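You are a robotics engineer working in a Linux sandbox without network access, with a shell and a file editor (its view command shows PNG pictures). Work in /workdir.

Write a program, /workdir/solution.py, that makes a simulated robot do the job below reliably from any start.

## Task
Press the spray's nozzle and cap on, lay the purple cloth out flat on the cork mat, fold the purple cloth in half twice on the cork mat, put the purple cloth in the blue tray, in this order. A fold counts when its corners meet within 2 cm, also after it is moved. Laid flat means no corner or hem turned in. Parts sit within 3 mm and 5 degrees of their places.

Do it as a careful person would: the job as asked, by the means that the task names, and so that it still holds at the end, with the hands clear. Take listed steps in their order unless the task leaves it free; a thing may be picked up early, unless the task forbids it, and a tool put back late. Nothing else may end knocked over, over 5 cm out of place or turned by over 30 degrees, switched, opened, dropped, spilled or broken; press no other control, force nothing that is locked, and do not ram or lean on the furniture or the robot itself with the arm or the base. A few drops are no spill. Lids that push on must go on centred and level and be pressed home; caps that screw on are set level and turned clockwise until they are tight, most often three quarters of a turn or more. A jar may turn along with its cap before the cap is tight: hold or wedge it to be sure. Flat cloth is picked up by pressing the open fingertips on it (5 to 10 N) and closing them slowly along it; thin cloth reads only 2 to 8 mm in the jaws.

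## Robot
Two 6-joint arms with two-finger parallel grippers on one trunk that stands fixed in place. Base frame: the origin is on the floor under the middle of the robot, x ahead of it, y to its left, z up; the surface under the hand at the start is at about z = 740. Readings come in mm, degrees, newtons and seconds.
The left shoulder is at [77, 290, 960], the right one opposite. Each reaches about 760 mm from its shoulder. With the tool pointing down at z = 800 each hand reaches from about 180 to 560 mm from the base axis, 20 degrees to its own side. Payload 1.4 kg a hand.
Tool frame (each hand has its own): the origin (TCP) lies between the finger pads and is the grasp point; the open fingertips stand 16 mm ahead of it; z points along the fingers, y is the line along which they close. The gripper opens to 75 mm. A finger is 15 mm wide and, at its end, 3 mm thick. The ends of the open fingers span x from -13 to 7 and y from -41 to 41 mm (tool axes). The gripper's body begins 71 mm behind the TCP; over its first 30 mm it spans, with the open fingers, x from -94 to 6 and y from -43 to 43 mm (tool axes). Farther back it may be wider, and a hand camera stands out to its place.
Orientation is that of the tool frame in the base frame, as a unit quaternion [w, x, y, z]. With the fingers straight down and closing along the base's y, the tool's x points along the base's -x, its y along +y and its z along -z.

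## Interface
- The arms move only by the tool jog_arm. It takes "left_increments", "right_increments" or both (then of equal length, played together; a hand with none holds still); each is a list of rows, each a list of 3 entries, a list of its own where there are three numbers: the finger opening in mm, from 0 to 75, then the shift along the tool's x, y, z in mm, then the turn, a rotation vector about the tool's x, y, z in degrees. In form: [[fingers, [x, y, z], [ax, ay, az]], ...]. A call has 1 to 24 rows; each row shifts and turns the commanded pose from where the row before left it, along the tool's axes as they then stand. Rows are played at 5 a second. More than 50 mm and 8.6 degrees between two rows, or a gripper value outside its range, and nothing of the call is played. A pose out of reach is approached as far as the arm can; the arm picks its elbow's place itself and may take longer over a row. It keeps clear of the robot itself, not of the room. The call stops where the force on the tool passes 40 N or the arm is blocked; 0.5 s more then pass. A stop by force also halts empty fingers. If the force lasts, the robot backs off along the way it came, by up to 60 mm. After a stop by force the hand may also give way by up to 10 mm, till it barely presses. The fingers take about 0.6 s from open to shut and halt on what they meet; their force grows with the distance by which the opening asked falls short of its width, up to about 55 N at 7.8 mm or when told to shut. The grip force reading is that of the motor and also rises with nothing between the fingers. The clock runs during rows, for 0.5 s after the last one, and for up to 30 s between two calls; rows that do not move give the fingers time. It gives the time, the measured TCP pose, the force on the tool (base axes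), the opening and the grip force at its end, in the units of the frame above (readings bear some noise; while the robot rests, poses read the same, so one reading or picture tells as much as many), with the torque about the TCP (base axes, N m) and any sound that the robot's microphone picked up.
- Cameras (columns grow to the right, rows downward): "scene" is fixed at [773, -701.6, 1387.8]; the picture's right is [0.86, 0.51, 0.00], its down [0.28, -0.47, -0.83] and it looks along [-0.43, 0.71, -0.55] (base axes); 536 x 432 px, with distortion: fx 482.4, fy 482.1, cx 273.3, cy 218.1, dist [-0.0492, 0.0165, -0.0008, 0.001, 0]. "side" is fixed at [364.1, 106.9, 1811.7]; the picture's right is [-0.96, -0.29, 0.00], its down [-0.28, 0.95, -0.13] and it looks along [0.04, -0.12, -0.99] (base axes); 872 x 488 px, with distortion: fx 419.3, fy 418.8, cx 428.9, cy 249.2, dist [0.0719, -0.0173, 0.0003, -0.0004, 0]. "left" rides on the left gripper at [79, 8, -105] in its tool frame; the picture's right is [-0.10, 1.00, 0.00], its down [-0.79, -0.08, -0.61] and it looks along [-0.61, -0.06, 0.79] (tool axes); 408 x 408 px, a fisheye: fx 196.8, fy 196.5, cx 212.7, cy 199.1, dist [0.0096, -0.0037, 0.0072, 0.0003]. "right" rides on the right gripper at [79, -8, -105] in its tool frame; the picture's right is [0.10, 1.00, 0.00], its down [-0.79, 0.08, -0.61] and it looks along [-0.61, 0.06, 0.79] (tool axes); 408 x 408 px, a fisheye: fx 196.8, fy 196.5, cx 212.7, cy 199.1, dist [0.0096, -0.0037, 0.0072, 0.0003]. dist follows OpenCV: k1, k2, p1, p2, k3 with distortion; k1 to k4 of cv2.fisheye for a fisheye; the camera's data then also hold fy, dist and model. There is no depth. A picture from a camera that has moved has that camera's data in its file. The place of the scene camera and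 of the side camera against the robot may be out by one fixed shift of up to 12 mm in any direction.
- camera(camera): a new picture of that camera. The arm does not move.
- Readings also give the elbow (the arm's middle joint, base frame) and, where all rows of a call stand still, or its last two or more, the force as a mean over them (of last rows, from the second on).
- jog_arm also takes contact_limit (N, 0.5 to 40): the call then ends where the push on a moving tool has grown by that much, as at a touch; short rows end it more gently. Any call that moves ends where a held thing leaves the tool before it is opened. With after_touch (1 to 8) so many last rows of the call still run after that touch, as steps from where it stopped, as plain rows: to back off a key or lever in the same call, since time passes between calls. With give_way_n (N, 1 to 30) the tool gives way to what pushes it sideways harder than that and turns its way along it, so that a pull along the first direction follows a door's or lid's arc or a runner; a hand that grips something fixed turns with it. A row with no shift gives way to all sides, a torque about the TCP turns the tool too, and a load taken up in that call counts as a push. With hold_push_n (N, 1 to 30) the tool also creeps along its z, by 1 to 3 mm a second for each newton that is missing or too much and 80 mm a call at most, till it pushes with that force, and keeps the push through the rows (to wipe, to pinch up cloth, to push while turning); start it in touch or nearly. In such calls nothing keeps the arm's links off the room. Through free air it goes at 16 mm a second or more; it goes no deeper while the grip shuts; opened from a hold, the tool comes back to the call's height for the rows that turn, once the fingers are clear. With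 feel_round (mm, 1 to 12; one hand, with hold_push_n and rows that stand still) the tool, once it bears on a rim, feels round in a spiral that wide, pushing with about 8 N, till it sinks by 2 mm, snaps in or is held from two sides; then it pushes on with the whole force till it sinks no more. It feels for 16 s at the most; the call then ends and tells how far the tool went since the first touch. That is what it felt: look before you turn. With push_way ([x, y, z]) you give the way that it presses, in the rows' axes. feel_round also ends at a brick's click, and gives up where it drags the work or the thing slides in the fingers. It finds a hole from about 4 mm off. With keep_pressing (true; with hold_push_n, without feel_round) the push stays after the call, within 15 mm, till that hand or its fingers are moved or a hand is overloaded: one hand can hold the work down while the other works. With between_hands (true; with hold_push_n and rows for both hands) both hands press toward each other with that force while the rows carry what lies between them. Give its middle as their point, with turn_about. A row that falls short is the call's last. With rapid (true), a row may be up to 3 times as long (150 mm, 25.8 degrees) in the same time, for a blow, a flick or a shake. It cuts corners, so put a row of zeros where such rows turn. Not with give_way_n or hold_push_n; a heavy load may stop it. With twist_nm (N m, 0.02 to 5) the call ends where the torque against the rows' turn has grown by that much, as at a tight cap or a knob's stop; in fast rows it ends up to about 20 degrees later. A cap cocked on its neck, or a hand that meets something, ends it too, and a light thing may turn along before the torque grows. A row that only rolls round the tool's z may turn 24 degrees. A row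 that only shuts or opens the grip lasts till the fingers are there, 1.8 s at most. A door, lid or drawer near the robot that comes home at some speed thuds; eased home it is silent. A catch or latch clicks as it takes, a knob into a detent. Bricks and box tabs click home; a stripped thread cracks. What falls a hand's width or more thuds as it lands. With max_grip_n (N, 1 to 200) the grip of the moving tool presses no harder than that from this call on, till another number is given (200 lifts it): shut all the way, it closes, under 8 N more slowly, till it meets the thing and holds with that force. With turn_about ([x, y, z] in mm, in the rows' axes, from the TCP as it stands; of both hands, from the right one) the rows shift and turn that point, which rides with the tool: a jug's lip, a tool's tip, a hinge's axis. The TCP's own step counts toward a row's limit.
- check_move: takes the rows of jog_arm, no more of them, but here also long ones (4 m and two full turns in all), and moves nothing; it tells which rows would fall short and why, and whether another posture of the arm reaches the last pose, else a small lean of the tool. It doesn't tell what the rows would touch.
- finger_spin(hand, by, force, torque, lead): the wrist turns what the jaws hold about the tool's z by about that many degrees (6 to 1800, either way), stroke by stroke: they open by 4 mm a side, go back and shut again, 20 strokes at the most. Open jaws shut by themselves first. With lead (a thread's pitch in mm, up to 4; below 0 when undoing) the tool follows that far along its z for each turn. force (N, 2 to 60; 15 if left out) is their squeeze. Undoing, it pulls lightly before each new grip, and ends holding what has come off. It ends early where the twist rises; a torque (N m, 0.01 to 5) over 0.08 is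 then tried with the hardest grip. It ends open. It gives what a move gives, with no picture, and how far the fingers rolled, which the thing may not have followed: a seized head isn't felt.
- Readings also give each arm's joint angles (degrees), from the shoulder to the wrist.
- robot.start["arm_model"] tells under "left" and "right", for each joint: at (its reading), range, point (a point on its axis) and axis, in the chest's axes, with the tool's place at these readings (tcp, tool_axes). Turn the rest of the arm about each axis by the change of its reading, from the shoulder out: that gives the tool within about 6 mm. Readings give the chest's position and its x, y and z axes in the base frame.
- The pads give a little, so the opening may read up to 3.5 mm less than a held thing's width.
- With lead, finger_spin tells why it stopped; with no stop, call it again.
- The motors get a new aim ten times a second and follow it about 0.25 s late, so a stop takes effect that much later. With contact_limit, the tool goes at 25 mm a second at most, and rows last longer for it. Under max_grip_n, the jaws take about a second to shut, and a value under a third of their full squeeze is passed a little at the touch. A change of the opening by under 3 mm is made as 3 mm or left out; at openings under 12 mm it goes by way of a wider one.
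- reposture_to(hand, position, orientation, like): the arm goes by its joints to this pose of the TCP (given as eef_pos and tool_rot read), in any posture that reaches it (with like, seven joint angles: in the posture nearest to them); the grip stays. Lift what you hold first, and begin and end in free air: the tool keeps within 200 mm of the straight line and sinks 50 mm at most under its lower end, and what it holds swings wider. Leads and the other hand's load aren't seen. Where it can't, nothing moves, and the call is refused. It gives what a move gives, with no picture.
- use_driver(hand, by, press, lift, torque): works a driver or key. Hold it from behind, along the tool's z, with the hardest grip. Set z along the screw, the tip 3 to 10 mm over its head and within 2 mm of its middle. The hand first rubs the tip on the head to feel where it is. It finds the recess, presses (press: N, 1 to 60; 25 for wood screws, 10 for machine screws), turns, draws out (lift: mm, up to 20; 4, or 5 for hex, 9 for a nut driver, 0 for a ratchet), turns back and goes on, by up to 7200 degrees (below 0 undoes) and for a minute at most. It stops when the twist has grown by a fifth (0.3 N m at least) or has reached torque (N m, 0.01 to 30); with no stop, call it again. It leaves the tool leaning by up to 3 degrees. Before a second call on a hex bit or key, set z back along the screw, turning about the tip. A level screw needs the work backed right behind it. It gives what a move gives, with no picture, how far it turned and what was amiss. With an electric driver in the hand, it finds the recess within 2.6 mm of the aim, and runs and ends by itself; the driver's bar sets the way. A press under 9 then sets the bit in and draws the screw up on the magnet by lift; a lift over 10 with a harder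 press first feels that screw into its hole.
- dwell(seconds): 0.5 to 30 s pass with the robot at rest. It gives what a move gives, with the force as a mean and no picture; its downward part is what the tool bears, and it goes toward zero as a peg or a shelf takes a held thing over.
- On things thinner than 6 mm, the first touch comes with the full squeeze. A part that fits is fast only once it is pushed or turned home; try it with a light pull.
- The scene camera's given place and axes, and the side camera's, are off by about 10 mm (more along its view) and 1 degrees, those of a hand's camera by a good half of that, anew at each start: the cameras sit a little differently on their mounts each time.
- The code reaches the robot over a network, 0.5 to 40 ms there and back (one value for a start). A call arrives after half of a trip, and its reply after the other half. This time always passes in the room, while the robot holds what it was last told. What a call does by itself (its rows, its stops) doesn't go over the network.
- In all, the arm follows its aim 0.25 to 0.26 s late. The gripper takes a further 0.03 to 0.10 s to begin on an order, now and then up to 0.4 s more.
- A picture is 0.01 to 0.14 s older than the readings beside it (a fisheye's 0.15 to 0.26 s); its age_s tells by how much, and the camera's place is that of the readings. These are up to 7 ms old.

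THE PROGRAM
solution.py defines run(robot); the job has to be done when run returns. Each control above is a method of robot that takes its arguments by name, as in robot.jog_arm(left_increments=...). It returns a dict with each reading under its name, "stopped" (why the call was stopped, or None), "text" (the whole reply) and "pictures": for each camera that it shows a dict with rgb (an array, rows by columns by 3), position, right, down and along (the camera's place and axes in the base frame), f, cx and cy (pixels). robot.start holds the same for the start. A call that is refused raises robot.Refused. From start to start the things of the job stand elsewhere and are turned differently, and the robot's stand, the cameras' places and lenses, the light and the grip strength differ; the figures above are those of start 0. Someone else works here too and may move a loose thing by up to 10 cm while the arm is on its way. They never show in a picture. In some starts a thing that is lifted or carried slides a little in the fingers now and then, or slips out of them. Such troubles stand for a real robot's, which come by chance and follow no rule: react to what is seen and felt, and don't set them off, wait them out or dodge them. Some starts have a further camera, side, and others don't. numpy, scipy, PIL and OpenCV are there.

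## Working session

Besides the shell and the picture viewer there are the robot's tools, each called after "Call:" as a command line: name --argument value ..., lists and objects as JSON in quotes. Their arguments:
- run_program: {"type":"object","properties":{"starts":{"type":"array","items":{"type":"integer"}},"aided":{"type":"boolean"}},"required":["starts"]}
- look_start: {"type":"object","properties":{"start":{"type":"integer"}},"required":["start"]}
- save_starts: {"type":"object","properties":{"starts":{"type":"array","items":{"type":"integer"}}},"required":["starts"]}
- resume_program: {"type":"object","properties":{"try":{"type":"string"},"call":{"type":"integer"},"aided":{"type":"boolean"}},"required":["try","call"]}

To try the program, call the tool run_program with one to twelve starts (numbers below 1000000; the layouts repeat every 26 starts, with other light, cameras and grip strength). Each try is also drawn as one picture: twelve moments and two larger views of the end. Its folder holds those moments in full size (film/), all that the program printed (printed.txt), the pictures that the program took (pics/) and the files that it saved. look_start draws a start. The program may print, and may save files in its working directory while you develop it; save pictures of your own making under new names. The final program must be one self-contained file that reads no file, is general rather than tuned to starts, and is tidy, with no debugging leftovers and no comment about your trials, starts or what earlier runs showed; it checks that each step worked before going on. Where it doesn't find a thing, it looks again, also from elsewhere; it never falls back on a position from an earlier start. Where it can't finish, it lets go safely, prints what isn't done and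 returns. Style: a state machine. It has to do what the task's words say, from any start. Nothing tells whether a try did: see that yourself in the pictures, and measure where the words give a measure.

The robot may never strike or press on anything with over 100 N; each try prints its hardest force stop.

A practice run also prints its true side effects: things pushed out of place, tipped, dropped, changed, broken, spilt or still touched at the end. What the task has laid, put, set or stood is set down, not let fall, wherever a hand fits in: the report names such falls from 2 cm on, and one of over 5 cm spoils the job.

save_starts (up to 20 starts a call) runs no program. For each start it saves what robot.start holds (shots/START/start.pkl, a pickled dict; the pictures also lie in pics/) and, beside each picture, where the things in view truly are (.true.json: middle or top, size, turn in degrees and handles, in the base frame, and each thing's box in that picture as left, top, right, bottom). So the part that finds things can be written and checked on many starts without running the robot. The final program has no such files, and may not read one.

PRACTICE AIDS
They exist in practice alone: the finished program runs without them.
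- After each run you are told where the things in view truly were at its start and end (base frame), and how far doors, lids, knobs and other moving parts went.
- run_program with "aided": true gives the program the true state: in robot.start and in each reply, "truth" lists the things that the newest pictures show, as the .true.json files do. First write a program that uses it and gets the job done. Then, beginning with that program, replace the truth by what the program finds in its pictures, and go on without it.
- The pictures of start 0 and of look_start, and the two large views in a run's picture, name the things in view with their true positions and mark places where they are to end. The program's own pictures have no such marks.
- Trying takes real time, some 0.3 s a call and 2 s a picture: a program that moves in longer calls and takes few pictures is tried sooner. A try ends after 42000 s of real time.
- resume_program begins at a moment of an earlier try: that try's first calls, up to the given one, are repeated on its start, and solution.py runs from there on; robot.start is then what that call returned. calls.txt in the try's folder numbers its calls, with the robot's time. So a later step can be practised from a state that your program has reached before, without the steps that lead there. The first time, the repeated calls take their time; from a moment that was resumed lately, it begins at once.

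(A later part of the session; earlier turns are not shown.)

```bash
cd /workdir; cat src/fold.py src/job.py src/main.py
```

```text
# ---------------------------------------------------------------- folding and stowing
# A fold is made by pinching up a ridge on the line of the crease, lifting it till both halves hang
# back to back, and drawing them over the mat, so that they come to lie one on the other.

# The way down onto the mat: distance before the end and height.
DESCENT = [(255.0, 120.0), (110.0, 92.0), (35.0, 28.0), (0.0, 10.0)]


def crease_postures(tips, way, tilt, further=()):
    """Postures for pinching at spots with the jaws closing exactly along a way."""
    postures, cost = pinch_postures({arm: (tip, way, *further) for arm, tip in tips.items()}, 3.0, tilt)
    if cost > 1000.0:
        raise Failed("the cloth's middle is out of reach")
    return {arm: rot(2, wrap(2.0 * (heading(way) - heading(axes[:, 1]))) / 2.0) @ axes for arm, axes in postures.items()}


def excess(arm, point, way, aside, layers):
    """By how much the cloth reaches farther from a point along a way than against it, as the hand's camera shows it."""
    view, point = arm.glimpse(), at_height(point, MAT_Z + 2.0 * layers)
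    tag(view, "halves")
    ahead, behind = (reach_of(view, point, side * way, aside) for side in (1.0, -1.0))
    log('      halves', arm.side, ahead, behind, truehalves(arm, way))
    return ahead - behind


def gather_more(rig, arm, way, length):
    """Open the pinch and take a length more of the cloth into it, from one side along a way."""
    opening, (point, axes) = 14.0 + abs(length), arm.aimed
    arm.play([(point + way * length / 4.0 + UP * 2.0, axes), (point + way * length / 2.0 + UP * 6.0, axes), None], [opening / 2.0, opening])
    stroke(rig, {arm: -way * length / 2.0}, (opening, SHUT), 9.0)


def pinch_sides(rig, seen):
    """Pinch the flat cloth at the middles of its left and right hem, and even out the halves. Returns the way across the crease."""
    quad, opening = Quad(seen), 42.0
    middles = quad.corners + quad.ways / 2.0
    ends = middles[[middles[:, 1].argmax(), middles[:, 1].argmin()]]
    line = unit(ends[0] - ends[1])
    way, inward = np.cross(line, UP), {arm: -arm.kin.sign * line for arm in rig.arms}
    tips = {arm: end + inward[arm] * 15.0 for arm, end in zip(rig.arms, ends)}
    postures = crease_postures(tips, way, 18.0)
    hover(rig, seen, tips, postures)
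    lower(rig, tips, postures, opening, rounds=2)
    even = {arm: excess(arm, tips[arm], way, inward[arm] * 20.0, 1) + PAR['want1'] for arm in tips}
    stroke(rig, dict.fromkeys(tips, np.zeros(3)), (opening, SHUT), 9.0)
    for arm in tips:
        for goes_left in (2, 1, 0):
            error = excess(arm, tip_of(arm.pose), way, inward[arm] * 20.0, 1) - even[arm]
            log('   E1', arm.side, round(error, 1), 'w', arm.width, yt(arm.axes))
            if abs(error) < 4.5 or not goes_left:
                break
            gather_more(rig, arm, way, np.clip(error / 0.8, -30.0, 30.0))
    check_grip(rig, rig.arms, opening)
    return way


def pinch_middle(rig, seen, arm):
    """Raise a ridge across the once folded cloth and take hold of it. Returns the way across the new crease.

    A pinch on top takes one layer alone, so the ridge is begun at the first crease, where the layers are joined,
    and is then followed toward the hems."""
    quad = Quad(seen)
    longer = quad.sides.argmax() % 2
    way = unit(quad.ways[longer] - quad.ways[longer + 2])
    way *= np.sign(way[1])
    out = np.cross(way, UP)
    first, line = quad.centre - out * 54.0, quad.centre + out * 15.0
    postures = crease_postures({arm: line}, way, 28.0, [first])
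    hover(rig, seen, {arm: line}, postures)
    lower(rig, {arm: line}, postures, 70.0, 30.0)
    even = excess(arm, line, way, out * 40.0, 2) + PAR['want2']
    lower(rig, {arm: first}, postures, 70.0, 16.0, 2)
    stroke(rig, {arm: np.zeros(3)}, (70.0, SHUT), 8.0)
    error = 0.0
    for go, (onward, opening) in enumerate([(-15.0, 50.0), (22.0, 44.0), (22.0, 30.0), (22.0, 30.0)]):
        spot = quad.centre + out * onward + way * ((tip_of(arm.pose) - line) @ way + error / 2.0) * (go > 0)
        if go < 2:
            arm.fingers(opening, 2)
            rise(rig, [arm], UP * 12.0)
            lower(rig, {arm: spot}, postures, opening, 16.0)
        else:
            arm.fingers(opening, 2)
        goal = tip_pose(spot + UP * 7.0, postures[arm])
        arm.play([goal, None])
        settle(rig, {arm: goal})
        arm.fingers(SHUT, 7)
        error = np.clip(excess(arm, line + way * ((tip_of(arm.pose) - line) @ way), way, out * 40.0, 2) - even, -20.0, 20.0)
        log('   E2', go, round(error, 1), 'w', arm.width, yt(arm.axes))
        if go > 0 and abs(error) < 4.5:
            break
    check_grip(rig, [arm], 44.0)
    return way


def lay_folded(rig, arms, across, way, end, hang, lean, roll=0.0, skew=0.0):
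    """Lift a pinched crease till both halves hang, and draw them along a way onto the mat, the crease leading to an end.

    The hands lean back along the way, and roll about their jaws while the cloth hangs."""
    def wish(arm, share, height):
        lean_back, face = from_rotvec(np.cross(UP, way) * lean * share), rot(2, turn * share)
        return lean_back @ face @ axes[arm] @ rot(1, -roll * np.clip((height - 20.0) / 70.0, 0.0, 1.0))

    tips, axes = {arm: tip_of(arm.aimed) for arm in arms}, {arm: arm.aimed[1] for arm in arms}
    middle = at_height(np.mean(list(tips.values()), axis=0), MAT_Z)
    turn = wrap(2.0 * (heading(way) + skew - heading(across))) / 2.0
    start = end - way * (DESCENT[0][0] + 35.0)
    lifting = [(middle, 70.0, 0.0)] + [(middle + (start - middle) * share, hang, share) for share in np.linspace(0.0, 1.0, 4)]
    laying = [(end - way * back, height, 1.0) for back, height in DESCENT]
    for stages in (lifting, laying[:2], laying[2:]):
        carry(rig, {arm: [point + UP * height + rot(2, turn * share) @ at_height(tips[arm] - middle, 0.0) for point, height, share in stages]
                    for arm in arms}, {arm: [wish(arm, share, height) for _, height, share in stages] for arm in arms}, 14.0)
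        if stages is lifting and len(arms) == 2 and PAR['taut']:
            span = Span(rig)
            more = span.stretch(span.first[4] + 30.0) - span.first[4] + PAR['taut']
            tips = {arm: tip + unit(tip - middle) * more / 2.0 for arm, tip in tips.items()}
        rig.play({arms[0]: [None] * 2})
        rel('lay', arms, way, wish(arms[0], 1.0, stages[-1][1]))
    rig.play(dict.fromkeys(arms, [None] * 3), dict.fromkeys(arms, [8.0, 16.0, 24.0]))
    rise(rig, arms, UP * 50.0 + way * 35.0)


def over_tray(rig, sights):
    """Views by the left hand's camera from places (x, y from the mat's middle) and yaws, one after the other."""
    for x, y, yaw in sights:
        pose = vec(min(rig.mat.centre[0], 500.0) + x, rig.mat.centre[1] + y, 1000.0), tool_axes(yaw, 35.0)
        glide(rig, {rig.left: pose, rig.right: home(rig.right)}, {rig.left: [OPEN]})
        yield rig.left.look()


def find_tray(rig):
    """Place the tray by the left hand's camera and the fixed ones, from as many places as it takes."""
    views = [view for view in map(rig.look, rig.fixed) if view.placed]
    for view in over_tray(rig, [(0.0, 260.0, 15.0), (-60.0, 300.0, 0.0), (20.0, 150.0, 40.0)]):
        views.append(view)
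        tray = Tray.find([view], rig.mat) or Tray.find(views, rig.mat)
        if tray is not None:
            return tray
    raise Failed("the tray is not to be seen")


def pinch_crease(rig, seen, arm, facing):
    """Take the twice folded cloth by its last crease, which faces about a way. Returns the way that it faces.

    One finger pins the cloth while the other rakes the crease toward it."""
    quad, inside, outside = Quad(seen), 24.0, 12.0
    side = (np.cross(quad.ways, UP) @ facing).argmax()
    way, middle = unit(np.cross(quad.ways[side], UP)), quad.corners[side] + quad.ways[side] / 2.0 + PAR['g3'] * unit(quad.ways[side])
    tips = {arm: seen.points[norm(seen.points - middle).argmin()] - way * (inside - outside) / 2.0}
    postures = {arm: tool_axes(heading(way) - 90.0, 25.0)}
    if strain(arm, *tip_pose(tips[arm], postures[arm])) > 1000.0:
        postures = crease_postures(tips, way, 25.0)
    hover(rig, seen, tips, postures)
    lower(rig, tips, postures, inside + outside, 22.0, 2)
    stroke(rig, {arm: -way * (inside + outside) / 2.0}, (inside + outside, SHUT), 8.0)
    check_grip(rig, [arm], inside + outside)
    rel('rake', [arm], way, postures[arm])
    return way


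def tow(rig, arm, way):
    """Draw the folded cloth, low and crease first, over the tray's near side rim, and lay it down inside."""
    lane, middle = rig.tray.axes[:, 1], rig.tray.centre - rig.tray.axes[:, 0] * 10.0
    start, rim = tip_of(arm.aimed), middle - lane * 90.0
    t = np.linspace(0.0, 1.0, 9)[1:, None]
    curve = (1 - t) ** 3 * start + 3 * t * (1 - t) ** 2 * (start + way * 15.0) + 3 * t ** 2 * (1 - t) * (rim - lane * 70.0) + t ** 3 * rim
    points = [at_height(point, MAT_Z + 58.0) for point in curve]
    points += [middle + lane * onward + UP * height for onward, height in ((-40.0, 58.0), (10.0, 50.0), (45.0, 30.0), (66.0, 14.0))]
    yaws = ndimage.gaussian_filter1d(heading(np.vstack([way, np.diff([start] + points, axis=0)])) - 90.0, 1.5, mode="nearest")[1:]
    wishes = [tool_axes(0.7 * yaw, np.clip((norm((point - arm.kin.base)[:2]) - 470.0) / 4.2, 25.0, 52.0)) for point, yaw in zip(points, yaws)]
    for part in (slice(0, 4), slice(4, 8), slice(8, 12)):
        carry(rig, {arm: points[part]}, {arm: wishes[part]}, 14.0)
        rel('tow', [arm], lane, wishes[part][-1])
    arm.play([None] * 3, [8.0, 16.0, 24.0])
    rise(rig, [arm], UP * 60.0)


# ---------------------------------------------------------------- the job

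class Job:
    """The state machine. Each state does one step, checks it and returns the next state."""

    # Places over the mat's middle (x, y outward, z) and postures (yaw, tilt, lean) from which a hand sees the mat.
    SIGHTS = [(-80, 250, 250, -20, 0, 0), (-20, 150, 200, -60, 15, 0), (40, 130, 185, 20, 25, 10), (-60, 110, 130, -90, -15, 10),
              (-60, 120, 230, 40, -10, -15), (60, 200, 220, -30, 35, 0), (-110, 170, 185, -30, 10, -20)]
    # Places (x, y from the mat's middle) and postures (yaw, tilt) from which the right hand sees the spray's parts.
    LOOKOUTS = [(-150, -230, -15, 0), (-40, -330, 35, 20), (0, -150, -45, 20), (60, -200, -10, 35), (-100, -100, 0, 10),
                (-100, -380, 60, -5), (-140, -140, -70, -15)]
    # The way along which the second fold is laid.
    LANE = along(105.0)

    def __init__(self, robot):
        self.rig = Rig(robot)
        self.left, self.right = self.rig.arms
        self.loose = [Nozzle, Cap]
        self.bottle = self.part = self.seen = None
        self.held_last, self.areas = [], []
        self.visits, self.recheck = {}, self.locate_tray

    def count(self, name, most):
        """Count one more go at something, and give up if there have been too many."""
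        self.visits[name] = self.visits.get(name, 0) + 1
        if self.visits[name] > most:
            raise GiveUp(f"{name} did not work in {most} goes")
        return self.visits[name]

    def calibrate(self):
        """Find the mat, and fit both arms' models and the fixed cameras to it."""
        rig = self.rig
        self.count("finding the mat", 3)
        rig.mat = Mat.find([View(rig.picture(name)) for name in rig.fixed])
        if rig.mat is None:
            raise Failed("the mat is not to be seen")
        middle = vec(np.clip(rig.mat.centre[0], 420.0, 470.0), *rig.mat.centre[1:])
        glide(rig, {arm: home(arm) for arm in rig.arms}, {arm: [OPEN] for arm in rig.arms})
        for arm in rig.arms:
            side = arm.kin.sign
            for x, y, z, yaw, tilt, lean in self.SIGHTS:
                pose = middle + vec(x, side * y, z), tool_axes(side * yaw, tilt, side * lean)
                if arm.margin(*pose) > 2.0:
                    glide(rig, {arm: pose})
                    arm.look()
            glide(rig, {arm: home(arm)})
            if len(arm.model.poses) < 4:
                raise Failed(f"the {arm.side} hand's camera does not show the mat")
        return self.find_parts

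    def find_parts(self):
        """Look over the bench for the bottle and the loose parts."""
        rig, arm, kind = self.rig, self.right, self.loose[0]
        go = self.count(f"putting the {kind.name} on", 9)
        views = [rig.look("scene")]
        views = views if rig.fixed["scene"] is not None else []
        wanted = [Bottle] + [kind for kind in self.loose[::-1] if not isinstance(arm.held, kind)]
        rig.posts = {}
        for x, y, yaw, tilt in self.LOOKOUTS:
            pose = vec(max(min(rig.mat.centre[0], 500.0) + x, 290.0), rig.mat.centre[1] + y, 985.0), tool_axes(yaw, tilt)
            if strain(arm, *pose) < 1000.0:
                glide(rig, {arm: pose}, None if arm.held else {arm: [OPEN]})
                views.append(arm.look())
            if len(views) > 3:
                found = {}
                for each in wanted:
                    found[each] = each.find(views, rig.mat, [part for part in found.values() if part])
                if all(found.values()):
                    break
        st('found', 'bottle', 'nozzle', 'cap')
        rig.posts = {part.name: part.post for part in found.values() if part}
        if found[Bottle] is None:
            raise Failed("the bottle is not to be seen standing on the bench")
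        self.bottle, self.part = found[Bottle], found.get(kind)
        self.bottle.orient(views)
        return self.push_part if arm.held else self.inspect_part if self.part else self.check_part

    def inspect_part(self):
        """See from close by how the part rests."""
        arm, part, views = self.right, self.part, []
        out = outward(arm, part.centre)
        for turn in (-35.0, 35.0, None, 90.0, -90.0):
            turn = wrap(2.0 * (heading(self.part.axis) - out)) / 2.0 if turn is None else turn
            views.append(peek(arm, part.centre, out + turn))
            if len(views) > 1:
                self.part = type(part).rested(views, self.rig.mat, part.centre, (3.5, 1.5, 0.5, 0.2))
                log('   inspect', self.part.centre, self.part.axis, [round(self.part.agreement(view), 2) for view in views])
                st('seen', part.name)
                if max(self.part.agreement(view) for view in views[-2:]) < 0.6:
                    raise Failed(f"the {part.name} is not where it was seen")
                if self.part.orient(views):
                    self.rig.posts[part.name] = self.part.post
                    return self.take_part if self.part.axis[2] < -0.7 else self.turn_part
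        raise Failed(f"the {part.name}'s open end is not to be seen")

    def turn_part(self):
        self.count(f"standing the {self.part.name} up", 8)
        self.part = turn_over(self.right, self.part)
        return self.inspect_part

    def take_part(self):
        """Pick the standing part up with a tilt of the hand that also suits the push."""
        arm, part = self.right, self.part
        picks = grasp_poses(arm, part, FINE)[1] + 0.1 * np.abs(wrap(FINE_YAWS - outward(arm, part.centre)))
        puts = pressing_costs(arm, self.bottle, part.seat + part.hold, FINE)
        costs = picks + puts.reshape(-1, 72).min(1).repeat(72) + np.abs(FINE_TILTS - 10.0)
        log('   take', yt(FINE[costs.argmin()]), costs.min(), picks[costs.argmin()])
        awkward = costs.min() > puts.min() + 100.0 or FINE_TILTS[costs.argmin()] > max(FINE_TILTS[puts.argmin()], 10.0) + 6.0
        if awkward and norm(part.centre - free_spot(self.rig, part)) > 80.0:
            self.count(f"fetching the {part.name}", 4)
            grasp(arm, part, FINE[(picks + np.abs(FINE_TILTS - 10.0)).argmin()])
            self.part = type(part)(put_aside(arm) + UP * part.height)
            return self.inspect_part
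        grasp(arm, part, FINE[costs.argmin()])
        return self.push_part

    def push_part(self):
        if not push_on(self.right, self.bottle):
            put_aside(self.right)
            raise Failed("the part did not go on the bottle")
        let_go(self.right)
        return self.check_part

    def check_part(self):
        """Measure how high the part sits on the bottle."""
        arm, bottle, kind = self.right, self.bottle, self.loose[0]
        views = [peek(arm, bottle.foot + UP * 80.0, outward(arm, bottle.centre) + turn) for turn in (55.0, -55.0)]
        bottle.fit(views, (3.0, 1.0, 0.3, 0.1))
        self.rig.posts["bottle"] = bottle.post
        seat = bottle.foot + UP * (kind.seat + kind.length / 2)
        part = kind(seat + UP * 8.0, -UP).fit(views, (3.5, 1.0, 0.3, 0.1), [UP])
        proud = part.centre[2] - seat[2]
        log('RESULT', kind.name, part.centre - seat, [round(each.agreement(view), 2) for view in views for each in (part, bottle)])
        st('end', kind.name, 'bottle')
        if max(part.agreement(view) for view in views) < 0.45:
            raise Failed(f"the {kind.name} is not on the bottle")
        if proud > 1.8 and self.count(f"pressing the {kind.name} home", 99) <= 3:
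            press_home(arm, bottle, kind)
            return self.check_part
        if proud > 3.0:
            raise GiveUp(f"the {kind.name} sits {proud:.0f} mm too high")
        self.loose.pop(0)
        return self.find_parts if self.loose else self.locate_tray

    def locate_tray(self):
        self.count("finding the tray", 4)
        self.rig.tray = find_tray(self.rig)
        gauge_fingers(self.rig)
        return self.look_at_cloth

    def on_mat(self, points):
        return (np.abs(self.rig.mat.local(points)) < MAT_HALF + 2.0).all()

    def look_at_cloth(self):
        """Tell from the cloth's outline whether it lies flat on the mat, or else how to open it further."""
        self.count("laying the cloth flat", 70)
        self.recheck = self.look_at_cloth
        seen = self.seen = survey(self.rig)
        quad = Quad(seen)
        show(seen, quad, 'look')
        leeway = min(sum(area > 0.9 for area in self.areas), 3)
        straight = quad.sides.min() > SIDE - 18.0 - leeway and max(quad.gaps.max(), quad.wobble) < 13.0 + leeway
        if straight and seen.area > 0.935 - 0.005 * leeway and self.on_mat(quad.corners):
            self.held_last, self.areas = [], []
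            return self.fold_first
        self.areas.append(seen.area)
        stuck = len(self.areas) > 4 and max(self.areas[-4:]) < min(max(self.areas[:-4]) + 0.03, 0.88)
        away = np.abs(self.rig.mat.local(seen.centre)).max() > 170.0
        return self.fetch_cloth if stuck or away else self.spread_cloth

    def fetch_cloth(self):
        """Bring the cloth to the mat with one hand, which also shakes its folds out."""
        self.held_last, self.areas = [], []
        fetch(self.rig, self.seen, sorted(self.seen.corners, key=lambda corner: norm(corner.point - self.rig.mat.centre) + corner.angle))
        return self.look_at_cloth

    def spread_cloth(self):
        """Spread the cloth from two corners. While it stays doubled, pinch farther in, which takes the upper layer alone."""
        doubled = len(self.areas) > 1 and self.areas[-1] < min(self.areas[-2] + 0.05, 0.72)
        draw('spread', self.seen.area > 0.72)
        return self.spread_from(self.seen.corners, 46.0 if doubled else PAR['depth'])

    def spread_from(self, corners, depth):
        grips = choose_grips(self.rig, self.seen, corners, self.held_last, depth)
        if grips is None:
            return self.fetch_cloth
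        unlike, tips, postures = grips
        mark(tips, unlike)
        self.held_last = spread(self.rig, self.seen, tips, postures, PAR['open'])
        return self.look_at_cloth

    def fold_first(self):
        """Fold the cloth about a line from left to right, and lay it with the crease toward the robot."""
        rig, mat = self.rig, self.rig.mat.centre
        self.count("folding the cloth", 14)
        before()
        draw('fold1')
        across = pinch_sides(rig, self.seen)
        end = vec(max(mat[0] - 140.0, 355.0), work_place(rig)[1], MAT_Z)
        lay_folded(rig, rig.arms, across, along(180.0), end, 148.0, 30.0)
        return self.check_first

    def check_first(self):
        """Where one half juts out beyond the other, the outline is wider or longer than half the cloth."""
        self.recheck = self.check_first
        self.seen = survey(self.rig)
        quad = Quad(self.seen)
        show(self.seen, quad, 'fold1')
        short, long = np.sort(quad.sides).reshape(2, 2)
        if not (self.on_mat(quad.corners) and 135.0 < short[0] and short[1] < PAR['short'] and SIDE - 14.0 < long[0] and long[1] < SIDE + PAR['long']):
            return self.start_over("the first fold's corners do not meet", self.open_strip)
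        return self.fold_second

    def open_strip(self):
        """Spread the once folded cloth from the corners of its upper half."""
        draw('spread', False)
        return self.spread_from([corner for corner in self.seen.corners if corner.point[0] > self.seen.centre[0]], 36.0)

    def open_square(self):
        """Shake the twice folded cloth out from the loose corner of its top layer."""
        loose = along(heading(self.LANE) - 135.0)
        fetch(self.rig, self.seen, sorted(self.seen.corners, key=lambda corner: -corner.point @ loose)[:2], 38.0)
        return self.look_at_cloth

    def fold_second(self):
        """Fold the strip across its middle, and lay it with the new crease toward the tray."""
        rig, mat = self.rig, self.rig.mat.centre
        draw('fold2')
        across = pinch_middle(rig, self.seen, self.left)
        lay_folded(rig, [self.left], across, self.LANE, vec(min(mat[0], 470.0) - 20.0, mat[1] + 150.0, MAT_Z), 168.0, 20.0, 8.0, PAR['skew'])
        return self.check_second

    def neat(self, quad):
        """Whether an outline is that of four layers with their corners together."""
        return 128.0 < quad.sides.min() and quad.sides.max() < PAR['quarter']

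    def check_second(self):
        self.recheck = self.check_second
        self.seen = survey(self.rig)
        quad = Quad(self.seen)
        show(self.seen, quad, 'fold2')
        if not (self.on_mat(quad.corners) and self.neat(quad)):
            return self.start_over("the second fold's corners do not meet", self.open_square)
        return self.stow_cloth

    def stow_cloth(self):
        rig = self.rig
        self.count("putting the cloth in the tray", 10)
        rig.tray = find_tray(rig)
        tow(rig, self.left, pinch_crease(rig, self.seen, self.left, self.LANE))
        return self.check_tray

    def check_tray(self):
        """See that the cloth lies inside the tray and is still folded."""
        rig = self.rig
        self.recheck = self.check_tray
        views = list(over_tray(rig, [(30.0, 230.0, 25.0), (20.0, 370.0, -10.0)]))
        seen = outline_in(views, self.seen.plan, Tray.FLOOR + 3.0)
        if seen is None:
            return self.start_over("the cloth is not in the tray", self.look_at_cloth)
        self.seen = seen
        quad = Quad(seen)
        show(seen, quad, 'tray')
        if np.abs(rig.tray.local(seen.points)).max() > Tray.HALF + 4.0 or not self.neat(quad):
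            return self.start_over("the cloth does not lie folded in the tray", self.open_square)
        return self.finish

    def start_over(self, reason, state):
        print(f"{reason}: laying it out again")
        self.held_last, self.areas, self.recheck = [], [], self.look_at_cloth
        return state

    def finish(self):
        glide(self.rig, {arm: home(arm) for arm in self.rig.arms})
        print("The nozzle and the cap are on, and the cloth lies in the tray, folded twice.")

    def recover(self):
        """Get the hands clear after a step that did not work, and start again from what is to be seen."""
        rig = self.rig
        if rig.mat is None:
            return self.calibrate
        if not self.loose:
            self.put_cloth_down()
        for arm in rig.arms:
            if arm.held is None and arm.width < 30.0:
                arm.fingers(arm.width + 20.0, 3)
            if arm.point[2] < 940.0:
                arm.move(at_height(arm.point, min(arm.point[2] + 100.0, 950.0)), arm.axes, step=15.0)
        return self.find_parts if self.loose else self.recheck

    def put_cloth_down(self):
        """Lay down a cloth that is still held."""
        arms = holding(self.rig)
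        if len(arms) == 2:
            self.rig.play({arm: path(arm.aimed, tip_pose(at_height(tip_of(arm.aimed), MAT_Z + 25.0), arm.aimed[1]), 20.0) for arm in arms})
            release(self.rig, arms)
        elif arms:
            other = self.left if arms[0] is self.right else self.right
            glide(self.rig, {other: home(other)}, {other: [OPEN]})
            drape(self.rig, arms[0])

    def stand_down(self, reason):
        """Let go of everything safely and tell what is left undone."""
        try:
            if self.right.held is not None:
                put_aside(self.right)
            self.recover()
        except (Failed, self.rig.robot.Refused) as trouble:
            print(f"The hands could not be got clear: {trouble}")
        undone = [f"the {kind.name} is not on" for kind in self.loose] + ["the cloth does not lie folded twice in the tray"]
        print(f"Not done: {', '.join(undone)} ({reason}).")


def run(robot):
    job = Job(robot)
    state = job.calibrate
    try:
        while state is not None:
            try:
                state = state()
            except (Failed, robot.Refused) as trouble:
                print(f"{state.__name__}: {trouble}")
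                job.count("recovering", 60)
                state = job.recover
    except GiveUp as reason:
        job.stand_down(reason)
```

```bash
cd /workdir; cat src/arm.py src/plan.py src/clothsee.py src/view.py
```

```text
# ---------------------------------------------------------------- arms

class Failed(Exception):
    """A step did not work; the message says what was seen or felt."""


class GiveUp(Exception):
    """The job cannot be finished; the message says why."""


def path(start, end, step=30.0, turn=7.0):
    """Evenly spaced poses on the straight way from one pose to another, without the first."""
    spin = to_rotvec(start[1].T @ end[1])
    count = int(np.ceil(max(1.0, norm(end[0] - start[0]) / step, norm(spin) / turn)))
    return [(start[0] + (end[0] - start[0]) * k / count, start[1] @ from_rotvec(spin * k / count))
            for k in range(1, count + 1)]


class Arm:
    """One arm. Its point and axes are the true pose of the tool, as far as the model knows it."""

    LINK_GIVE = vec(0.04, 0.04, 0.05, 0.5, 0.7, 0.7)
    MOTOR_GIVE = vec(0.15, 0.125, 0.125, 1.8, 2.2, 2.5)

    def __init__(self, rig, side, start):
        self.rig, self.side = rig, side
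        self.kin = Kinematics(start["arm_model"][side], start["chest position"])
        self.read(start)
        camera = View(start["pictures"][side])
        point, axes = self.aim = self.kin.forward(self.q)
        self.model = TrueArm(self.kin, (axes.T @ (camera.origin - point), axes.T @ camera.axes))
        self.grip = min(self.width, OPEN)
        self.held, self.unloaded = None, []

    def read(self, reply):
        angles = np.delete(np.array(reply[self.side + "_joint angles"], float), 2)
        self.q = self.kin.inverse(np.array(reply[self.side + "_eef_pos"], float), self.kin.forward(angles)[1])
        if np.abs(self.q - angles).max() > 1.0:
            self.q = angles
        self.width = reply[self.side + "_grip_width"]
        self.force = np.array(reply.get(self.side + "_mean force") or reply[self.side + "_ft_force"], float)

    @property
    def pose(self):
        return self.model.tool(self.q)

    @property
    def point(self):
        return self.pose[0]

    @property
    def axes(self):
        return self.pose[1]

    @property
    def aimed(self):
        """The true pose that the motors are told to hold."""
        return self.model.tool(self.kin.inverse(*self.aim))

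    def resync(self, lost, exact=False):
        """Keep the notion of the commanded pose near the measured one: stops and limits change it."""
        point, axes = self.kin.forward(self.q)
        miss, turn = point - self.aim[0], to_rotvec(self.aim[1].T @ axes)
        share = 1.0 if lost else 0.0 if exact else 1.0 if norm(miss) > 20.0 or norm(turn) > 6.0 else 0.15
        self.aim = self.aim[0] + share * miss, self.aim[1] @ from_rotvec(share * turn)

    def margin(self, point, axes):
        return self.kin.margin(self.model.joints(point, axes))

    def rows(self, poses, grips):
        """Rows that take the commanded pose through true poses, and the commanded pose after each."""
        rows, aims = [], [self.aim]
        for pose, grip in zip(poses, grips):
            point, axes = aims[-1]
            goal = aims[-1] if pose is None else self.kin.forward(self.model.joints(*pose))
            shift, turn = axes.T @ (goal[0] - point), to_rotvec(axes.T @ goal[1])
            shift, turn = shift / max(1.0, norm(shift) / 49.0), turn / max(1.0, norm(turn) / 8.5)
            rows.append([float(np.clip(grip, 0.0, OPEN)), shift.tolist(), turn.tolist()])
            aims.append((point + axes @ shift, axes @ from_rotvec(turn)))
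        return rows, aims[1:]

    def play(self, poses, grips=None, **options):
        return self.rig.play({self: poses}, None if grips is None else {self: grips}, **options)

    def move(self, point, axes=None, step=30.0, grip=None, **options):
        start = self.aimed
        poses = path(start, (np.asarray(point, float), start[1] if axes is None else axes), step)
        return self.play(poses, None if grip is None else [grip] * len(poses), **options)

    def shift(self, by, **options):
        return self.move(self.aimed[0] + by, **options)

    def sink(self, goal, axes, most=3.0, step=2.5, onward=False):
        """Go straight down to a point in short steps, or till the push passes most (N), gives way or something snaps.

        Under a push the soft joints would swing the tool aside, so the command leads against that.
        It starts in free air unless it goes onward from a touch. Returns the push, the height and whether it snapped."""
        self.unloaded = self.unloaded if onward else []
        point, push, peak, snapped = self.point, 3.0 * onward, 0.0, False
        for _ in range(70):
            give = vec(0.0, 0.0, -np.clip(point[2] - goal[2], 0.5, step), 0.0, 0.0, 0.0)
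            if push:
                give = self.kin.deflection(self.q, self.LINK_GIVE + self.MOTOR_GIVE)
                give *= -min(3.0, 4.0 / give[2])
            lean = to_rotvec(axes @ self.axes.T) - self.kin.deflection(self.q, self.LINK_GIVE)[3:] * push
            lean *= 0.25 * (norm(lean) > 1.5)
            aside = at_height(goal - point, 0.0) * (0.8 if push else 0.45)
            aimed = self.aimed
            stopped = self.play([(aimed[0] + give[:3] + aside, from_rotvec(give[3:] + lean) @ aimed[1]), None, None], exact=True)
            recent = self.unloaded[-8:] or [self.force[2]]
            push = self.force[2] - np.median(recent)
            if push < np.clip(np.ptp(recent) + 1.5, 3.0, 6.0):
                self.unloaded.append(self.force[2])
                push = 0.0
            point = self.point + self.kin.deflection(self.q, self.LINK_GIVE)[:3] * push
            peak, snapped = max(peak, push), "snap" in str(self.rig.reply.get("heard"))
            log('      sink', round(push, 1), point - goal, self.force, snapped)
            if snapped or stopped or push > most or peak > max(push + 6.0, 9.0) or point[2] < goal[2] + 0.4:
                break
            if push and norm((point - goal)[:2]) > 7.0:
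                break
        return push, point[2], snapped

    def fingers(self, opening, rows=1, **options):
        openings = np.linspace(min(self.width, OPEN), opening, rows + 1)[1:]
        return self.play([None] * rows, openings, **options)

    def glimpse(self):
        """The hand camera's view, placed by the arm's model alone: best for seeing things against the hand."""
        self.play([None] * 2)
        view = View(self.rig.picture(self.side))
        view.origin, view.axes = self.model.camera(self.q)
        return view

    def look(self):
        """The hand camera's view, placed by the mat. A view from a new posture also refines the model."""
        view = self.glimpse()
        if all(np.abs(pose[0] - self.q).max() > 5.0 for pose in self.model.poses):
            self.model.learn(view, self.q, self.width, self.rig.mat)
        view.origin, view.axes = self.model.camera(self.q)
        self.rig.mat.locate(view, (0.25, 1.5))
        return view


class Rig:
    """The robot: both arms and the fixed cameras."""

    def __init__(self, robot):
        self.robot = robot
        self.left, self.right = self.arms = [Arm(self, side, robot.start) for side in ("left", "right")]
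        self.fixed = {name: None for name in ("scene", "side") if name in robot.start["pictures"]}
        self.mat = self.tray = None
        self.posts = {}

    def picture(self, name):
        return self.robot.camera(camera=name)["pictures"][name]

    def look(self, name):
        """A fixed camera's view, placed by the mat the first time that it shows the mat well."""
        view = View(self.picture(name))
        if self.fixed[name] is not None:
            view.origin, view.axes = self.fixed[name]
        elif self.mat.locate(view, (1.0, 15.0)) is not None:
            self.fixed[name] = view.origin, view.axes
        view.placed = self.fixed[name] is not None
        return view

    def play(self, poses, grips=None, exact=False, **options):
        """Play poses (None: stay) and openings for one arm or both. Returns why it stopped, if it did."""
        grips = grips or {}
        count = max(len(p) for p in poses.values())
        plans = {}
        for arm, way in poses.items():
            openings = list(grips.get(arm, [arm.grip]))
            plans[arm] = arm.rows(list(way) + [None] * (count - len(way)), openings + openings[-1:] * count)
        for first in range(0, count, 24):
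            rows = {arm.side + "_increments": plan[0][first:first + 24] for arm, plan in plans.items()}
            self.reply = self.robot.jog_arm(**rows, **options)
            for arm in self.arms:
                arm.read(self.reply)
            for arm, (played, aims) in plans.items():
                last = min(first + 24, count) - 1
                arm.grip, arm.aim = played[last][0], aims[last]
                arm.resync(bool(self.reply["stopped"]) or "hold_push_n" in options, exact)
            if self.reply["stopped"]:
                return self.reply["stopped"]
        return None


# ---------------------------------------------------------------- choosing postures

PAD = vec(2.0, 0.0, 16.0)
HAND_BALLS = np.array([[-14, 20, -25, 14], [-40, 22, -55, 20], [-76, 34, -90, 22], [-20, 34, -90, 22],
                       [-26, 72, -118, 18], [-66, 58, -118, 18]], float)
HAND_BALLS = np.vstack([HAND_BALLS, HAND_BALLS * [1, -1, 1, 1],
                        [[-44, 0, -150, 48], [-52, 0, -200, 64], [40, 0, -135, 14], [80, 0, -104, 22]]])
BALL_RADII = np.concatenate([HAND_BALLS[:, 3], [40.0, 36.0, 36.0, 36.0, 50.0, 62.0]])
CHEST_X, CHEST_TOP = 165.0, 960.0
# Room round the mat that is not the job's (low and high corner): wall, parts board, repair stand, leaflet.
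KEEP_OUT = np.array([[[-900, 480, 0], [900, 900, 2000]], [[-85, -500, 0], [135, -328, 757]],
                     [[-85, -900, 0], [135, -500, 782]], [[162, -900, 0], [360, -353, 1005]]], float)
YAWS, TILTS = (grid.ravel() for grid in np.meshgrid(np.arange(-180.0, 180.0, 7.5), np.arange(-20.0, 76.0, 5.0)))
POSTURES = tool_axes(YAWS, TILTS)
EASINGS = np.array([from_rotvec([x, y, 0.0]) @ rot(2, z) for x in range(-70, 71, 10) for y in range(-70, 71, 10)
                    for z in (-90, -65, -45, -30, -15, 0, 15, 30, 45, 65, 90) if np.hypot(x, y) < 75.0])


def angle_between(a, b):
    return np.degrees(np.arccos(np.clip(((a * b).sum((-1, -2)) - 1.0) / 2.0, -1.0, 1.0)))


def lowest_tip(axes):
    """How far the fingertips reach below the TCP."""
    return -axes[..., 2, 2] * 16.0 + np.maximum(-axes[..., 2, 0] * 7.0, axes[..., 2, 0] * 13.0)


def tip_pose(tip, axes, pad=PAD):
    """The pose that puts a spot of the pads over a point and the fingertips' lowest corner at its height."""
    point = tip - axes @ pad
    point[..., 2] = tip[..., 2] + lowest_tip(axes)
    return point, axes


def tip_of(pose):
    return at_height(pose[0] + pose[1] @ PAD, pose[0][2] - lowest_tip(pose[1]))


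def balls(arm, point, axes):
    """Centres of balls that cover the hand and the forearm."""
    _, elbow, wrist, hand = arm.kin.chain(arm.kin.inverse(point, axes))[:4]
    links = [elbow + (wrist - elbow) * share for share in (0.0, 0.25, 0.5, 0.75, 1.0)] + [(wrist + hand) / 2]
    return np.concatenate([point[..., None, :] + HAND_BALLS[:, :3] @ np.swapaxes(axes, -1, -2), np.stack(links, -2)], -2)


def gap(first, second):
    """The least distance between two sets of balls."""
    squares = (first ** 2).sum(-1)[..., None] + (second ** 2).sum(-1)[..., None, :] - 2.0 * first @ np.swapaxes(second, -1, -2)
    return (np.sqrt(np.abs(squares)) - BALL_RADII[:, None] - BALL_RADII).min((-1, -2))


def headroom(centres, rig, posts=None):
    """The least distance of balls from the bench, the chest, the room kept out of, the tray's rim and upright posts."""
    x, y, z = np.moveaxis(centres, -1, 0)
    chest = np.hypot(np.maximum(x - CHEST_X, 0.0), np.maximum(z - CHEST_TOP, 0.0))
    room = np.minimum(z - TABLE_Z, chest)
    local = np.concatenate([rig.mat.local(centres), z[..., None]], -1)
    for low, high in KEEP_OUT:
        room = np.minimum(room, norm(np.maximum(np.maximum(low - local, local - high), 0.0)))
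    if rig.tray is not None:
        beside = np.abs(np.abs(rig.tray.local(centres)).max(-1) - Tray.HALF)
        room = np.minimum(room, np.hypot(np.maximum(beside - 3.0, 0.0), np.maximum(z - Tray.RIM, 0.0)))
    for place, radius, top in (rig.posts if posts is None else posts).values():
        beside = np.maximum(norm(centres[..., :2] - place[:2]) - radius, 0.0)
        room = np.minimum(room, np.hypot(beside, np.maximum(z - top, 0.0)))
    return (room - BALL_RADII).min(-1)


def strain(arm, point, axes, lifts=(0.0,), spare=3.0, posts=None):
    """A cost for what poses lack of reach and room, also when lifted; 1000 or more if they cannot be taken."""
    cost = 0.0
    for lift in lifts:
        margin = arm.margin(point + UP * lift, axes)
        room = headroom(balls(arm, point + UP * lift, axes), arm.rig, posts)
        cost = cost + 1000.0 * (margin < spare) + 4.0 * np.maximum(8.0 - margin, 0.0)
        cost = cost + 1000.0 * (room < 2.0) + 2.0 * np.maximum(12.0 - room, 0.0)
    return cost


def best_postures(tips, options, costs, lifts=(0.0,)):
    """The cheapest of each arm's options for its fingertips' spot that keep the arms apart, and the cost of them all."""
    arms = list(tips)
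    costs = [costs[arm] + strain(arm, *tip_pose(tips[arm], options[arm]), lifts) for arm in arms]
    order = [np.argsort(cost)[:150] for cost in costs]
    if len(arms) == 1:
        return {arms[0]: options[arms[0]][order[0][0]]}, costs[0].min()
    first, second = (balls(arm, *tip_pose(tips[arm], options[arm][best])) for arm, best in zip(arms, order))
    apart = gap(first[:, None], second[None])
    total = costs[0][order[0]][:, None] + costs[1][order[1]] + 1000.0 * (apart < 30.0) + 4.0 * np.maximum(60.0 - apart, 0.0)
    picks = np.unravel_index(total.argmin(), total.shape)
    return {arm: options[arm][best[pick]] for arm, best, pick in zip(arms, order, picks)}, total.min()


def home(arm):
    """A pose at the arm's own side, clear of the work."""
    return vec(300.0, 290.0 * arm.kin.sign, 1030.0), tool_axes(0.0, 5.0)


def joint_ways(ends, step=35.0):
    """Poses for each arm between two sets of joint angles, in equal numbers of rows, kept from dipping to the bench."""
    for count in range(1, 200):
        ways = {arm: arm.model.tool(a + (b - a) * np.linspace(0, 1, count + 1)[:, None]) for arm, (a, b) in ends.items()}
        if all(norm(np.diff(points, axis=0)).max() < step and angle_between(axes[1:], axes[:-1]).max() < 7.5
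               for points, axes in ways.values()):
            break
    for points, _ in ways.values():
        points[:, 2] = np.maximum(points[:, 2], min(points[0, 2], points[-1, 2], MAT_Z + 110.0))
    return ways


def glide(rig, goals, grips=None):
    """Move hands through free air by their joints, by the shortest route that keeps them clear."""
    now = {arm: arm.kin.inverse(*arm.aim) for arm in rig.arms}
    end = {arm: arm.model.joints(*goals[arm]) if arm in goals else now[arm] for arm in rig.arms}
    rest = {arm: arm.model.joints(*home(arm)) for arm in rig.arms}
    stops = {arm: [(now[arm], now[arm]), (end[arm], end[arm]), (now[arm], end[arm])]
             + [(rest[arm], rest[arm]), (rest[arm], end[arm]), (now[arm], rest[arm])] * (arm in goals) for arm in rig.arms}
    routes = [[now, end]] + [[now, *({rig.left: a, rig.right: b} for a, b in zip(left, right)), end]
                             for left in stops[rig.left] for right in stops[rig.right]]
    best = None
    for route in sorted(routes, key=lambda r: sum(max(np.abs(a[arm] - b[arm]).max() for arm in a) for a, b in zip(r, r[1:]))):
        legs = [joint_ways({arm: (a[arm], b[arm]) for arm in a}) for a, b in zip(route, route[1:])
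                if any(a[arm] is not b[arm] for arm in a)]
        if not legs:
            return None
        ways = {arm: [np.concatenate([leg[arm][k][1:] for leg in legs]) for k in (0, 1)] for arm in rig.arms}
        covers = [balls(arm, *ways[arm]) for arm in rig.arms]
        room = np.min([gap(*covers) - 35.0] + [headroom(cover, rig) for arm, cover in zip(rig.arms, covers) if arm in goals], 0)
        lack = min(15.0, room[0], room[-1]) - 1.0 - room.min()
        if best is None or lack < best[0]:
            best = lack, ways
        if lack <= 0.0:
            break
    if best[0] > 15.0:
        raise Failed("there is no clear way for the arms")
    return rig.play({arm: list(zip(*best[1][arm])) for arm in goals}, grips)


def plan_carry(starts, ways, wishes, step=22.0):
    """Poses that lead fingertips along ways together, each hand as near as it can be to the axes wished for, and their cost."""
    last, poses, worst = starts, {arm: [] for arm in ways}, 0.0
    for k in range(len(next(iter(ways.values())))):
        tips = {arm: way[k] for arm, way in ways.items()}
        options = {arm: EASINGS @ wishes[arm][k] for arm in ways}
        costs = {arm: angle_between(EASINGS, np.eye(3)) + angle_between(options[arm], last[arm][1]) ** 2 / 60.0 for arm in ways}
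        postures, cost = best_postures(tips, options, costs)
        goals, worst = {arm: tip_pose(tips[arm], postures[arm]) for arm in ways}, max(worst, cost)
        count = max(len(path(last[arm], goals[arm], step)) for arm in ways)
        for arm in ways:
            start, spin = tip_of(last[arm]), to_rotvec(last[arm][1].T @ postures[arm])
            poses[arm] += [tip_pose(start + (tips[arm] - start) * share, last[arm][1] @ from_rotvec(spin * share))
                           for share in np.arange(1, count + 1) / count]
        last = goals
    return poses, worst


# ---------------------------------------------------------------- seeing the cloth

SIDE = 297.0


def purple(image):
    """How purple each pixel is, from 0 to 1."""
    red, green, blue = np.moveaxis(image, -1, 0)
    return np.clip((np.minimum(red, blue) - green) / (red + green + blue + 0.08) / 0.07, 0.0, 1.0)


def bare(image):
    """How surely each pixel shows the bench, the mat or the tray, from 0 to 1."""
    return (1.0 - purple(image)) * ((image.max(-1) > 0.55) | (image[..., 0] > 1.5 * image[..., 2] + 0.05))


class TopMap:
    """A plan of the bench at 1 mm a cell; rows run along x and columns along y."""

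    def __init__(self, low, high):
        self.low = np.asarray(low, float)[:2]
        x, y = np.meshgrid(np.arange(low[0], high[0]), np.arange(low[1], high[1]), indexing="ij")
        self.xy = np.stack([x, y], -1)

    def of(self, view, image, z):
        return view.sample(image, np.dstack([self.xy, np.full(self.xy.shape[:2], z)]))


def cloth_map(views, plan, z=MAT_Z + 2.0):
    """Cells that some view shows purple and none shows as bare bench, mat or tray."""
    cloth, ground = (np.max([plan.of(view, kind(view.image), z) for view in views], axis=0) for kind in (purple, bare))
    return (cloth > 0.5) & (ground < 0.5)


class Outline:
    """The cloth's outline on the bench, as points 1 mm apart, with its convex corners."""

    def __init__(self, mask, plan, views):
        self.mask, self.plan, self.views = mask, plan, views
        contour = max(cv2.findContours(mask.astype(np.uint8), cv2.RETR_EXTERNAL, cv2.CHAIN_APPROX_NONE)[0], key=len)
        points = ndimage.gaussian_filter1d(contour[:, 0, ::-1] + plan.low, 1.5, axis=0, mode="wrap")
        points = np.vstack([points, points[:1]])
        length = np.concatenate([[0.0], np.cumsum(norm(np.diff(points, axis=0)))])
        steps = np.arange(0.0, length[-1], 1.0)
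        self.points = np.column_stack([np.interp(steps, length, column) for column in points.T] + [0 * steps + MAT_Z])
        self.area = cv2.contourArea(contour) / SIDE ** 2
        self.centre = at_height(plan.xy[mask].mean(0), MAT_Z)
        if self.turning(20).sum() < 0:
            self.points = self.points[::-1]
        turning = self.turning(22)
        peaks = (turning == ndimage.maximum_filter1d(turning, 41, mode="wrap")) & (turning > 28.0)
        self.corners = [Corner(self, index) for index in np.flatnonzero(peaks)]

    def turning(self, reach):
        ahead = np.roll(self.points, -reach, 0) - self.points
        return wrap(heading(ahead) - heading(np.roll(ahead, reach, 0)))

    def stretch(self, first, last):
        return self.points[np.arange(first, last) % len(self.points)]


class Corner:
    """A convex corner of the outline: its point, its inner angle and the direction into the cloth."""

    def __init__(self, outline, index):
        self.index = index
        self.point = outline.points[index]
        back, ahead = outline.stretch(index - 40, index - 8)[::-1], outline.stretch(index + 8, index + 40)
        self.sides = [unit(side[16:].mean(0) - side[:16].mean(0)) for side in (back, ahead)]
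        self.angle = np.degrees(np.arccos(np.clip(self.sides[0] @ self.sides[1], -1.0, 1.0)))
        self.inward = unit(unit(back.mean(0) - self.point) + unit(ahead.mean(0) - self.point))


class Quad:
    """Four straight lines fitted to an outline. The corners run anticlockwise."""

    def __init__(self, outline):
        points = outline.points
        box = np.pad(cv2.boxPoints(cv2.minAreaRect(points[:, :2].astype(np.float32))), [(0, 0), (0, 1)], constant_values=MAT_Z)
        corners = box[np.argsort(heading(box - box.mean(0)))].astype(float)
        for _ in range(4):
            ways = np.roll(corners, -1, 0) - corners
            share = ((points[:, None] - corners) * ways).sum(-1) / norm(ways) ** 2
            off = np.cross(points[:, None] - corners, unit(ways))[..., 2]
            lines = []
            for k in range(4):
                near = (np.abs(off).argmin(1) == k) & (np.abs(share[:, k] - 0.5) < 0.42)
                slope, shift = np.polyfit(share[near, k], off[near, k], 1) if near.sum() > 20 else (0.0, 0.0)
                out = np.cross(unit(ways[k]), UP)
                lines.append((corners[k] + shift * out, ways[k] + slope * out))
            corners = np.array([p + u * np.cross(q - p, v)[2] / np.cross(u, v)[2] for (p, u), (q, v) in zip(lines[-1:] + lines, lines)])
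        self.corners, self.centre = corners, corners.mean(0)
        self.ways = np.roll(corners, -1, 0) - corners
        self.sides = norm(self.ways)
        self.gaps = norm(points[:, None] - corners).min(0)
        self.wobble = np.abs(off).min(1).max()


def reach_of(view, point, way, aside):
    """How far the cloth reaches from a point near its middle along a way, on lines moved aside by up to a vector."""
    steps = np.arange(85.0, 200.0, 0.5)
    points = point + steps[:, None] * way + np.linspace(0.0, 1.0, 7)[:, None, None] * aside
    red, _, blue = np.moveaxis(view.image, -1, 0)
    cork = view.sample((red - blue) / (red + blue + 0.05), points) > 0.12
    bench = view.sample(bare(view.image), points) > 0.85
    return float(np.median(steps[(cork | bench).argmax(1)]))


class Tray:
    """The blue tray: a square with a low rim."""

    HALF, FLOOR, RIM = 108.0, 744.0, 770.0

    def __init__(self, centre, yaw):
        self.centre, self.axes = at_height(centre, self.FLOOR), rot(2, yaw)

    @classmethod
    def find(cls, views, mat):
        """The tray, if the views together show all of it."""
        plan = TopMap(mat.centre - [250.0, 100.0, 0.0], mat.centre + [480.0, 620.0, 0.0])
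        mask = np.zeros(plan.xy.shape[:2], bool)
        for view in views:
            red, green, blue = np.moveaxis(view.image / (view.image.sum(-1, keepdims=True) + 0.1), -1, 0)
            shown = ((green - red > 0.05) & (blue - green > 0.06)).astype(np.float32)
            mask |= (plan.of(view, shown, cls.FLOOR) > 0.5) & (plan.of(view, shown, cls.RIM) > 0.5)
        patches = blobs(mask, 5000)
        if not patches:
            return None
        centre, sides, yaw = cv2.minAreaRect(plan.xy[patches[0]].astype(np.float32))
        log('   tray', np.array(centre) - mat.centre[:2], np.array(sides), yaw)
        return cls(centre, (yaw + 45.0) % 90.0 - 45.0) if np.abs(np.array(sides) - 2.0 * cls.HALF).max() < 22.0 else None

    def local(self, points):
        return ((points - self.centre) @ self.axes)[..., :2]

# ---------------------------------------------------------------- cameras

class View:
    """One picture with its lens and its place in the base frame."""

    def __init__(self, picture):
        self.image = balanced(np.asarray(picture["rgb"]))
        self.origin = np.array(picture["position"], float)
        axes = np.column_stack([picture["right"], picture["down"], picture["along"]])
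        self.axes = Rotation.from_matrix(axes).as_matrix()
        self.focal = vec(picture["f"], picture.get("fy", picture["f"]))
        self.centre = vec(picture["cx"], picture["cy"])
        self.dist = np.array(picture.get("dist", np.zeros(5)), float)
        self.fisheye = picture.get("model") == "fisheye"

    def pixels(self, local):
        """Pixels of points given in the camera's own axes."""
        x, y, z = np.moveaxis(np.asarray(local, float), -1, 0)
        k = self.dist
        if self.fisheye:
            r = np.maximum(np.hypot(x, y), 1e-9)
            t = np.minimum(np.arctan2(r, z), 1.6)
            s = t * (1 + t * t * (k[0] + t * t * (k[1] + t * t * (k[2] + t * t * k[3])))) / r
            u, v = x * s, y * s
        else:
            z = np.maximum(z, 1e-3)
            x, y = np.clip(x / z, -1.8, 1.8), np.clip(y / z, -1.8, 1.8)
            r2 = np.minimum(x * x + y * y, 2.0)
            s = 1 + r2 * (k[0] + r2 * (k[1] + r2 * k[4]))
            u = x * s + 2 * k[2] * x * y + k[3] * (r2 + 2 * x * x)
            v = y * s + k[2] * (r2 + 2 * y * y) + 2 * k[3] * x * y
        return np.stack([u, v], -1) * self.focal + self.centre

    def local_rays(self, pixels):
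        """Unit directions of pixels in the camera's own axes."""
        uv = (np.asarray(pixels, float) - self.centre) / self.focal
        k = self.dist
        if self.fisheye:
            r = np.maximum(np.linalg.norm(uv, axis=-1, keepdims=True), 1e-9)
            t = r
            for _ in range(8):
                t = r / (1 + t * t * (k[0] + t * t * (k[1] + t * t * (k[2] + t * t * k[3]))))
            return np.concatenate([uv / r * np.sin(t), np.cos(t)], -1)
        xy, one = uv, np.ones_like(uv[..., :1])
        for _ in range(8):
            xy = xy + uv - (self.pixels(np.concatenate([xy, one], -1)) - self.centre) / self.focal
        rays = np.concatenate([xy, one], -1)
        return rays / np.linalg.norm(rays, axis=-1, keepdims=True)

    def project(self, points):
        return self.pixels((np.asarray(points, float) - self.origin) @ self.axes)

    def shows(self, pixels):
        """Whether pixels lie inside the picture and the lens's circle."""
        inside = ((pixels > 1.0) & (pixels < np.array(self.image.shape[1::-1]) - 2.0)).all(-1)
        return inside & ((norm((pixels - self.centre) / self.focal) < 1.08) | (not self.fisheye))

    def rays(self, pixels):
        return self.local_rays(pixels) @ self.axes.T

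    def on_plane(self, pixels, z):
        rays = self.rays(pixels)
        return self.origin + rays * ((z - self.origin[2]) / np.minimum(rays[..., 2:], -1e-3))

    def sample(self, image, points, fill=0):
        """An image's values where a grid of base-frame points appears in it."""
        uv = self.project(points).astype(np.float32)
        return cv2.remap(image, uv[..., 0], uv[..., 1], cv2.INTER_LINEAR, borderValue=fill)
```

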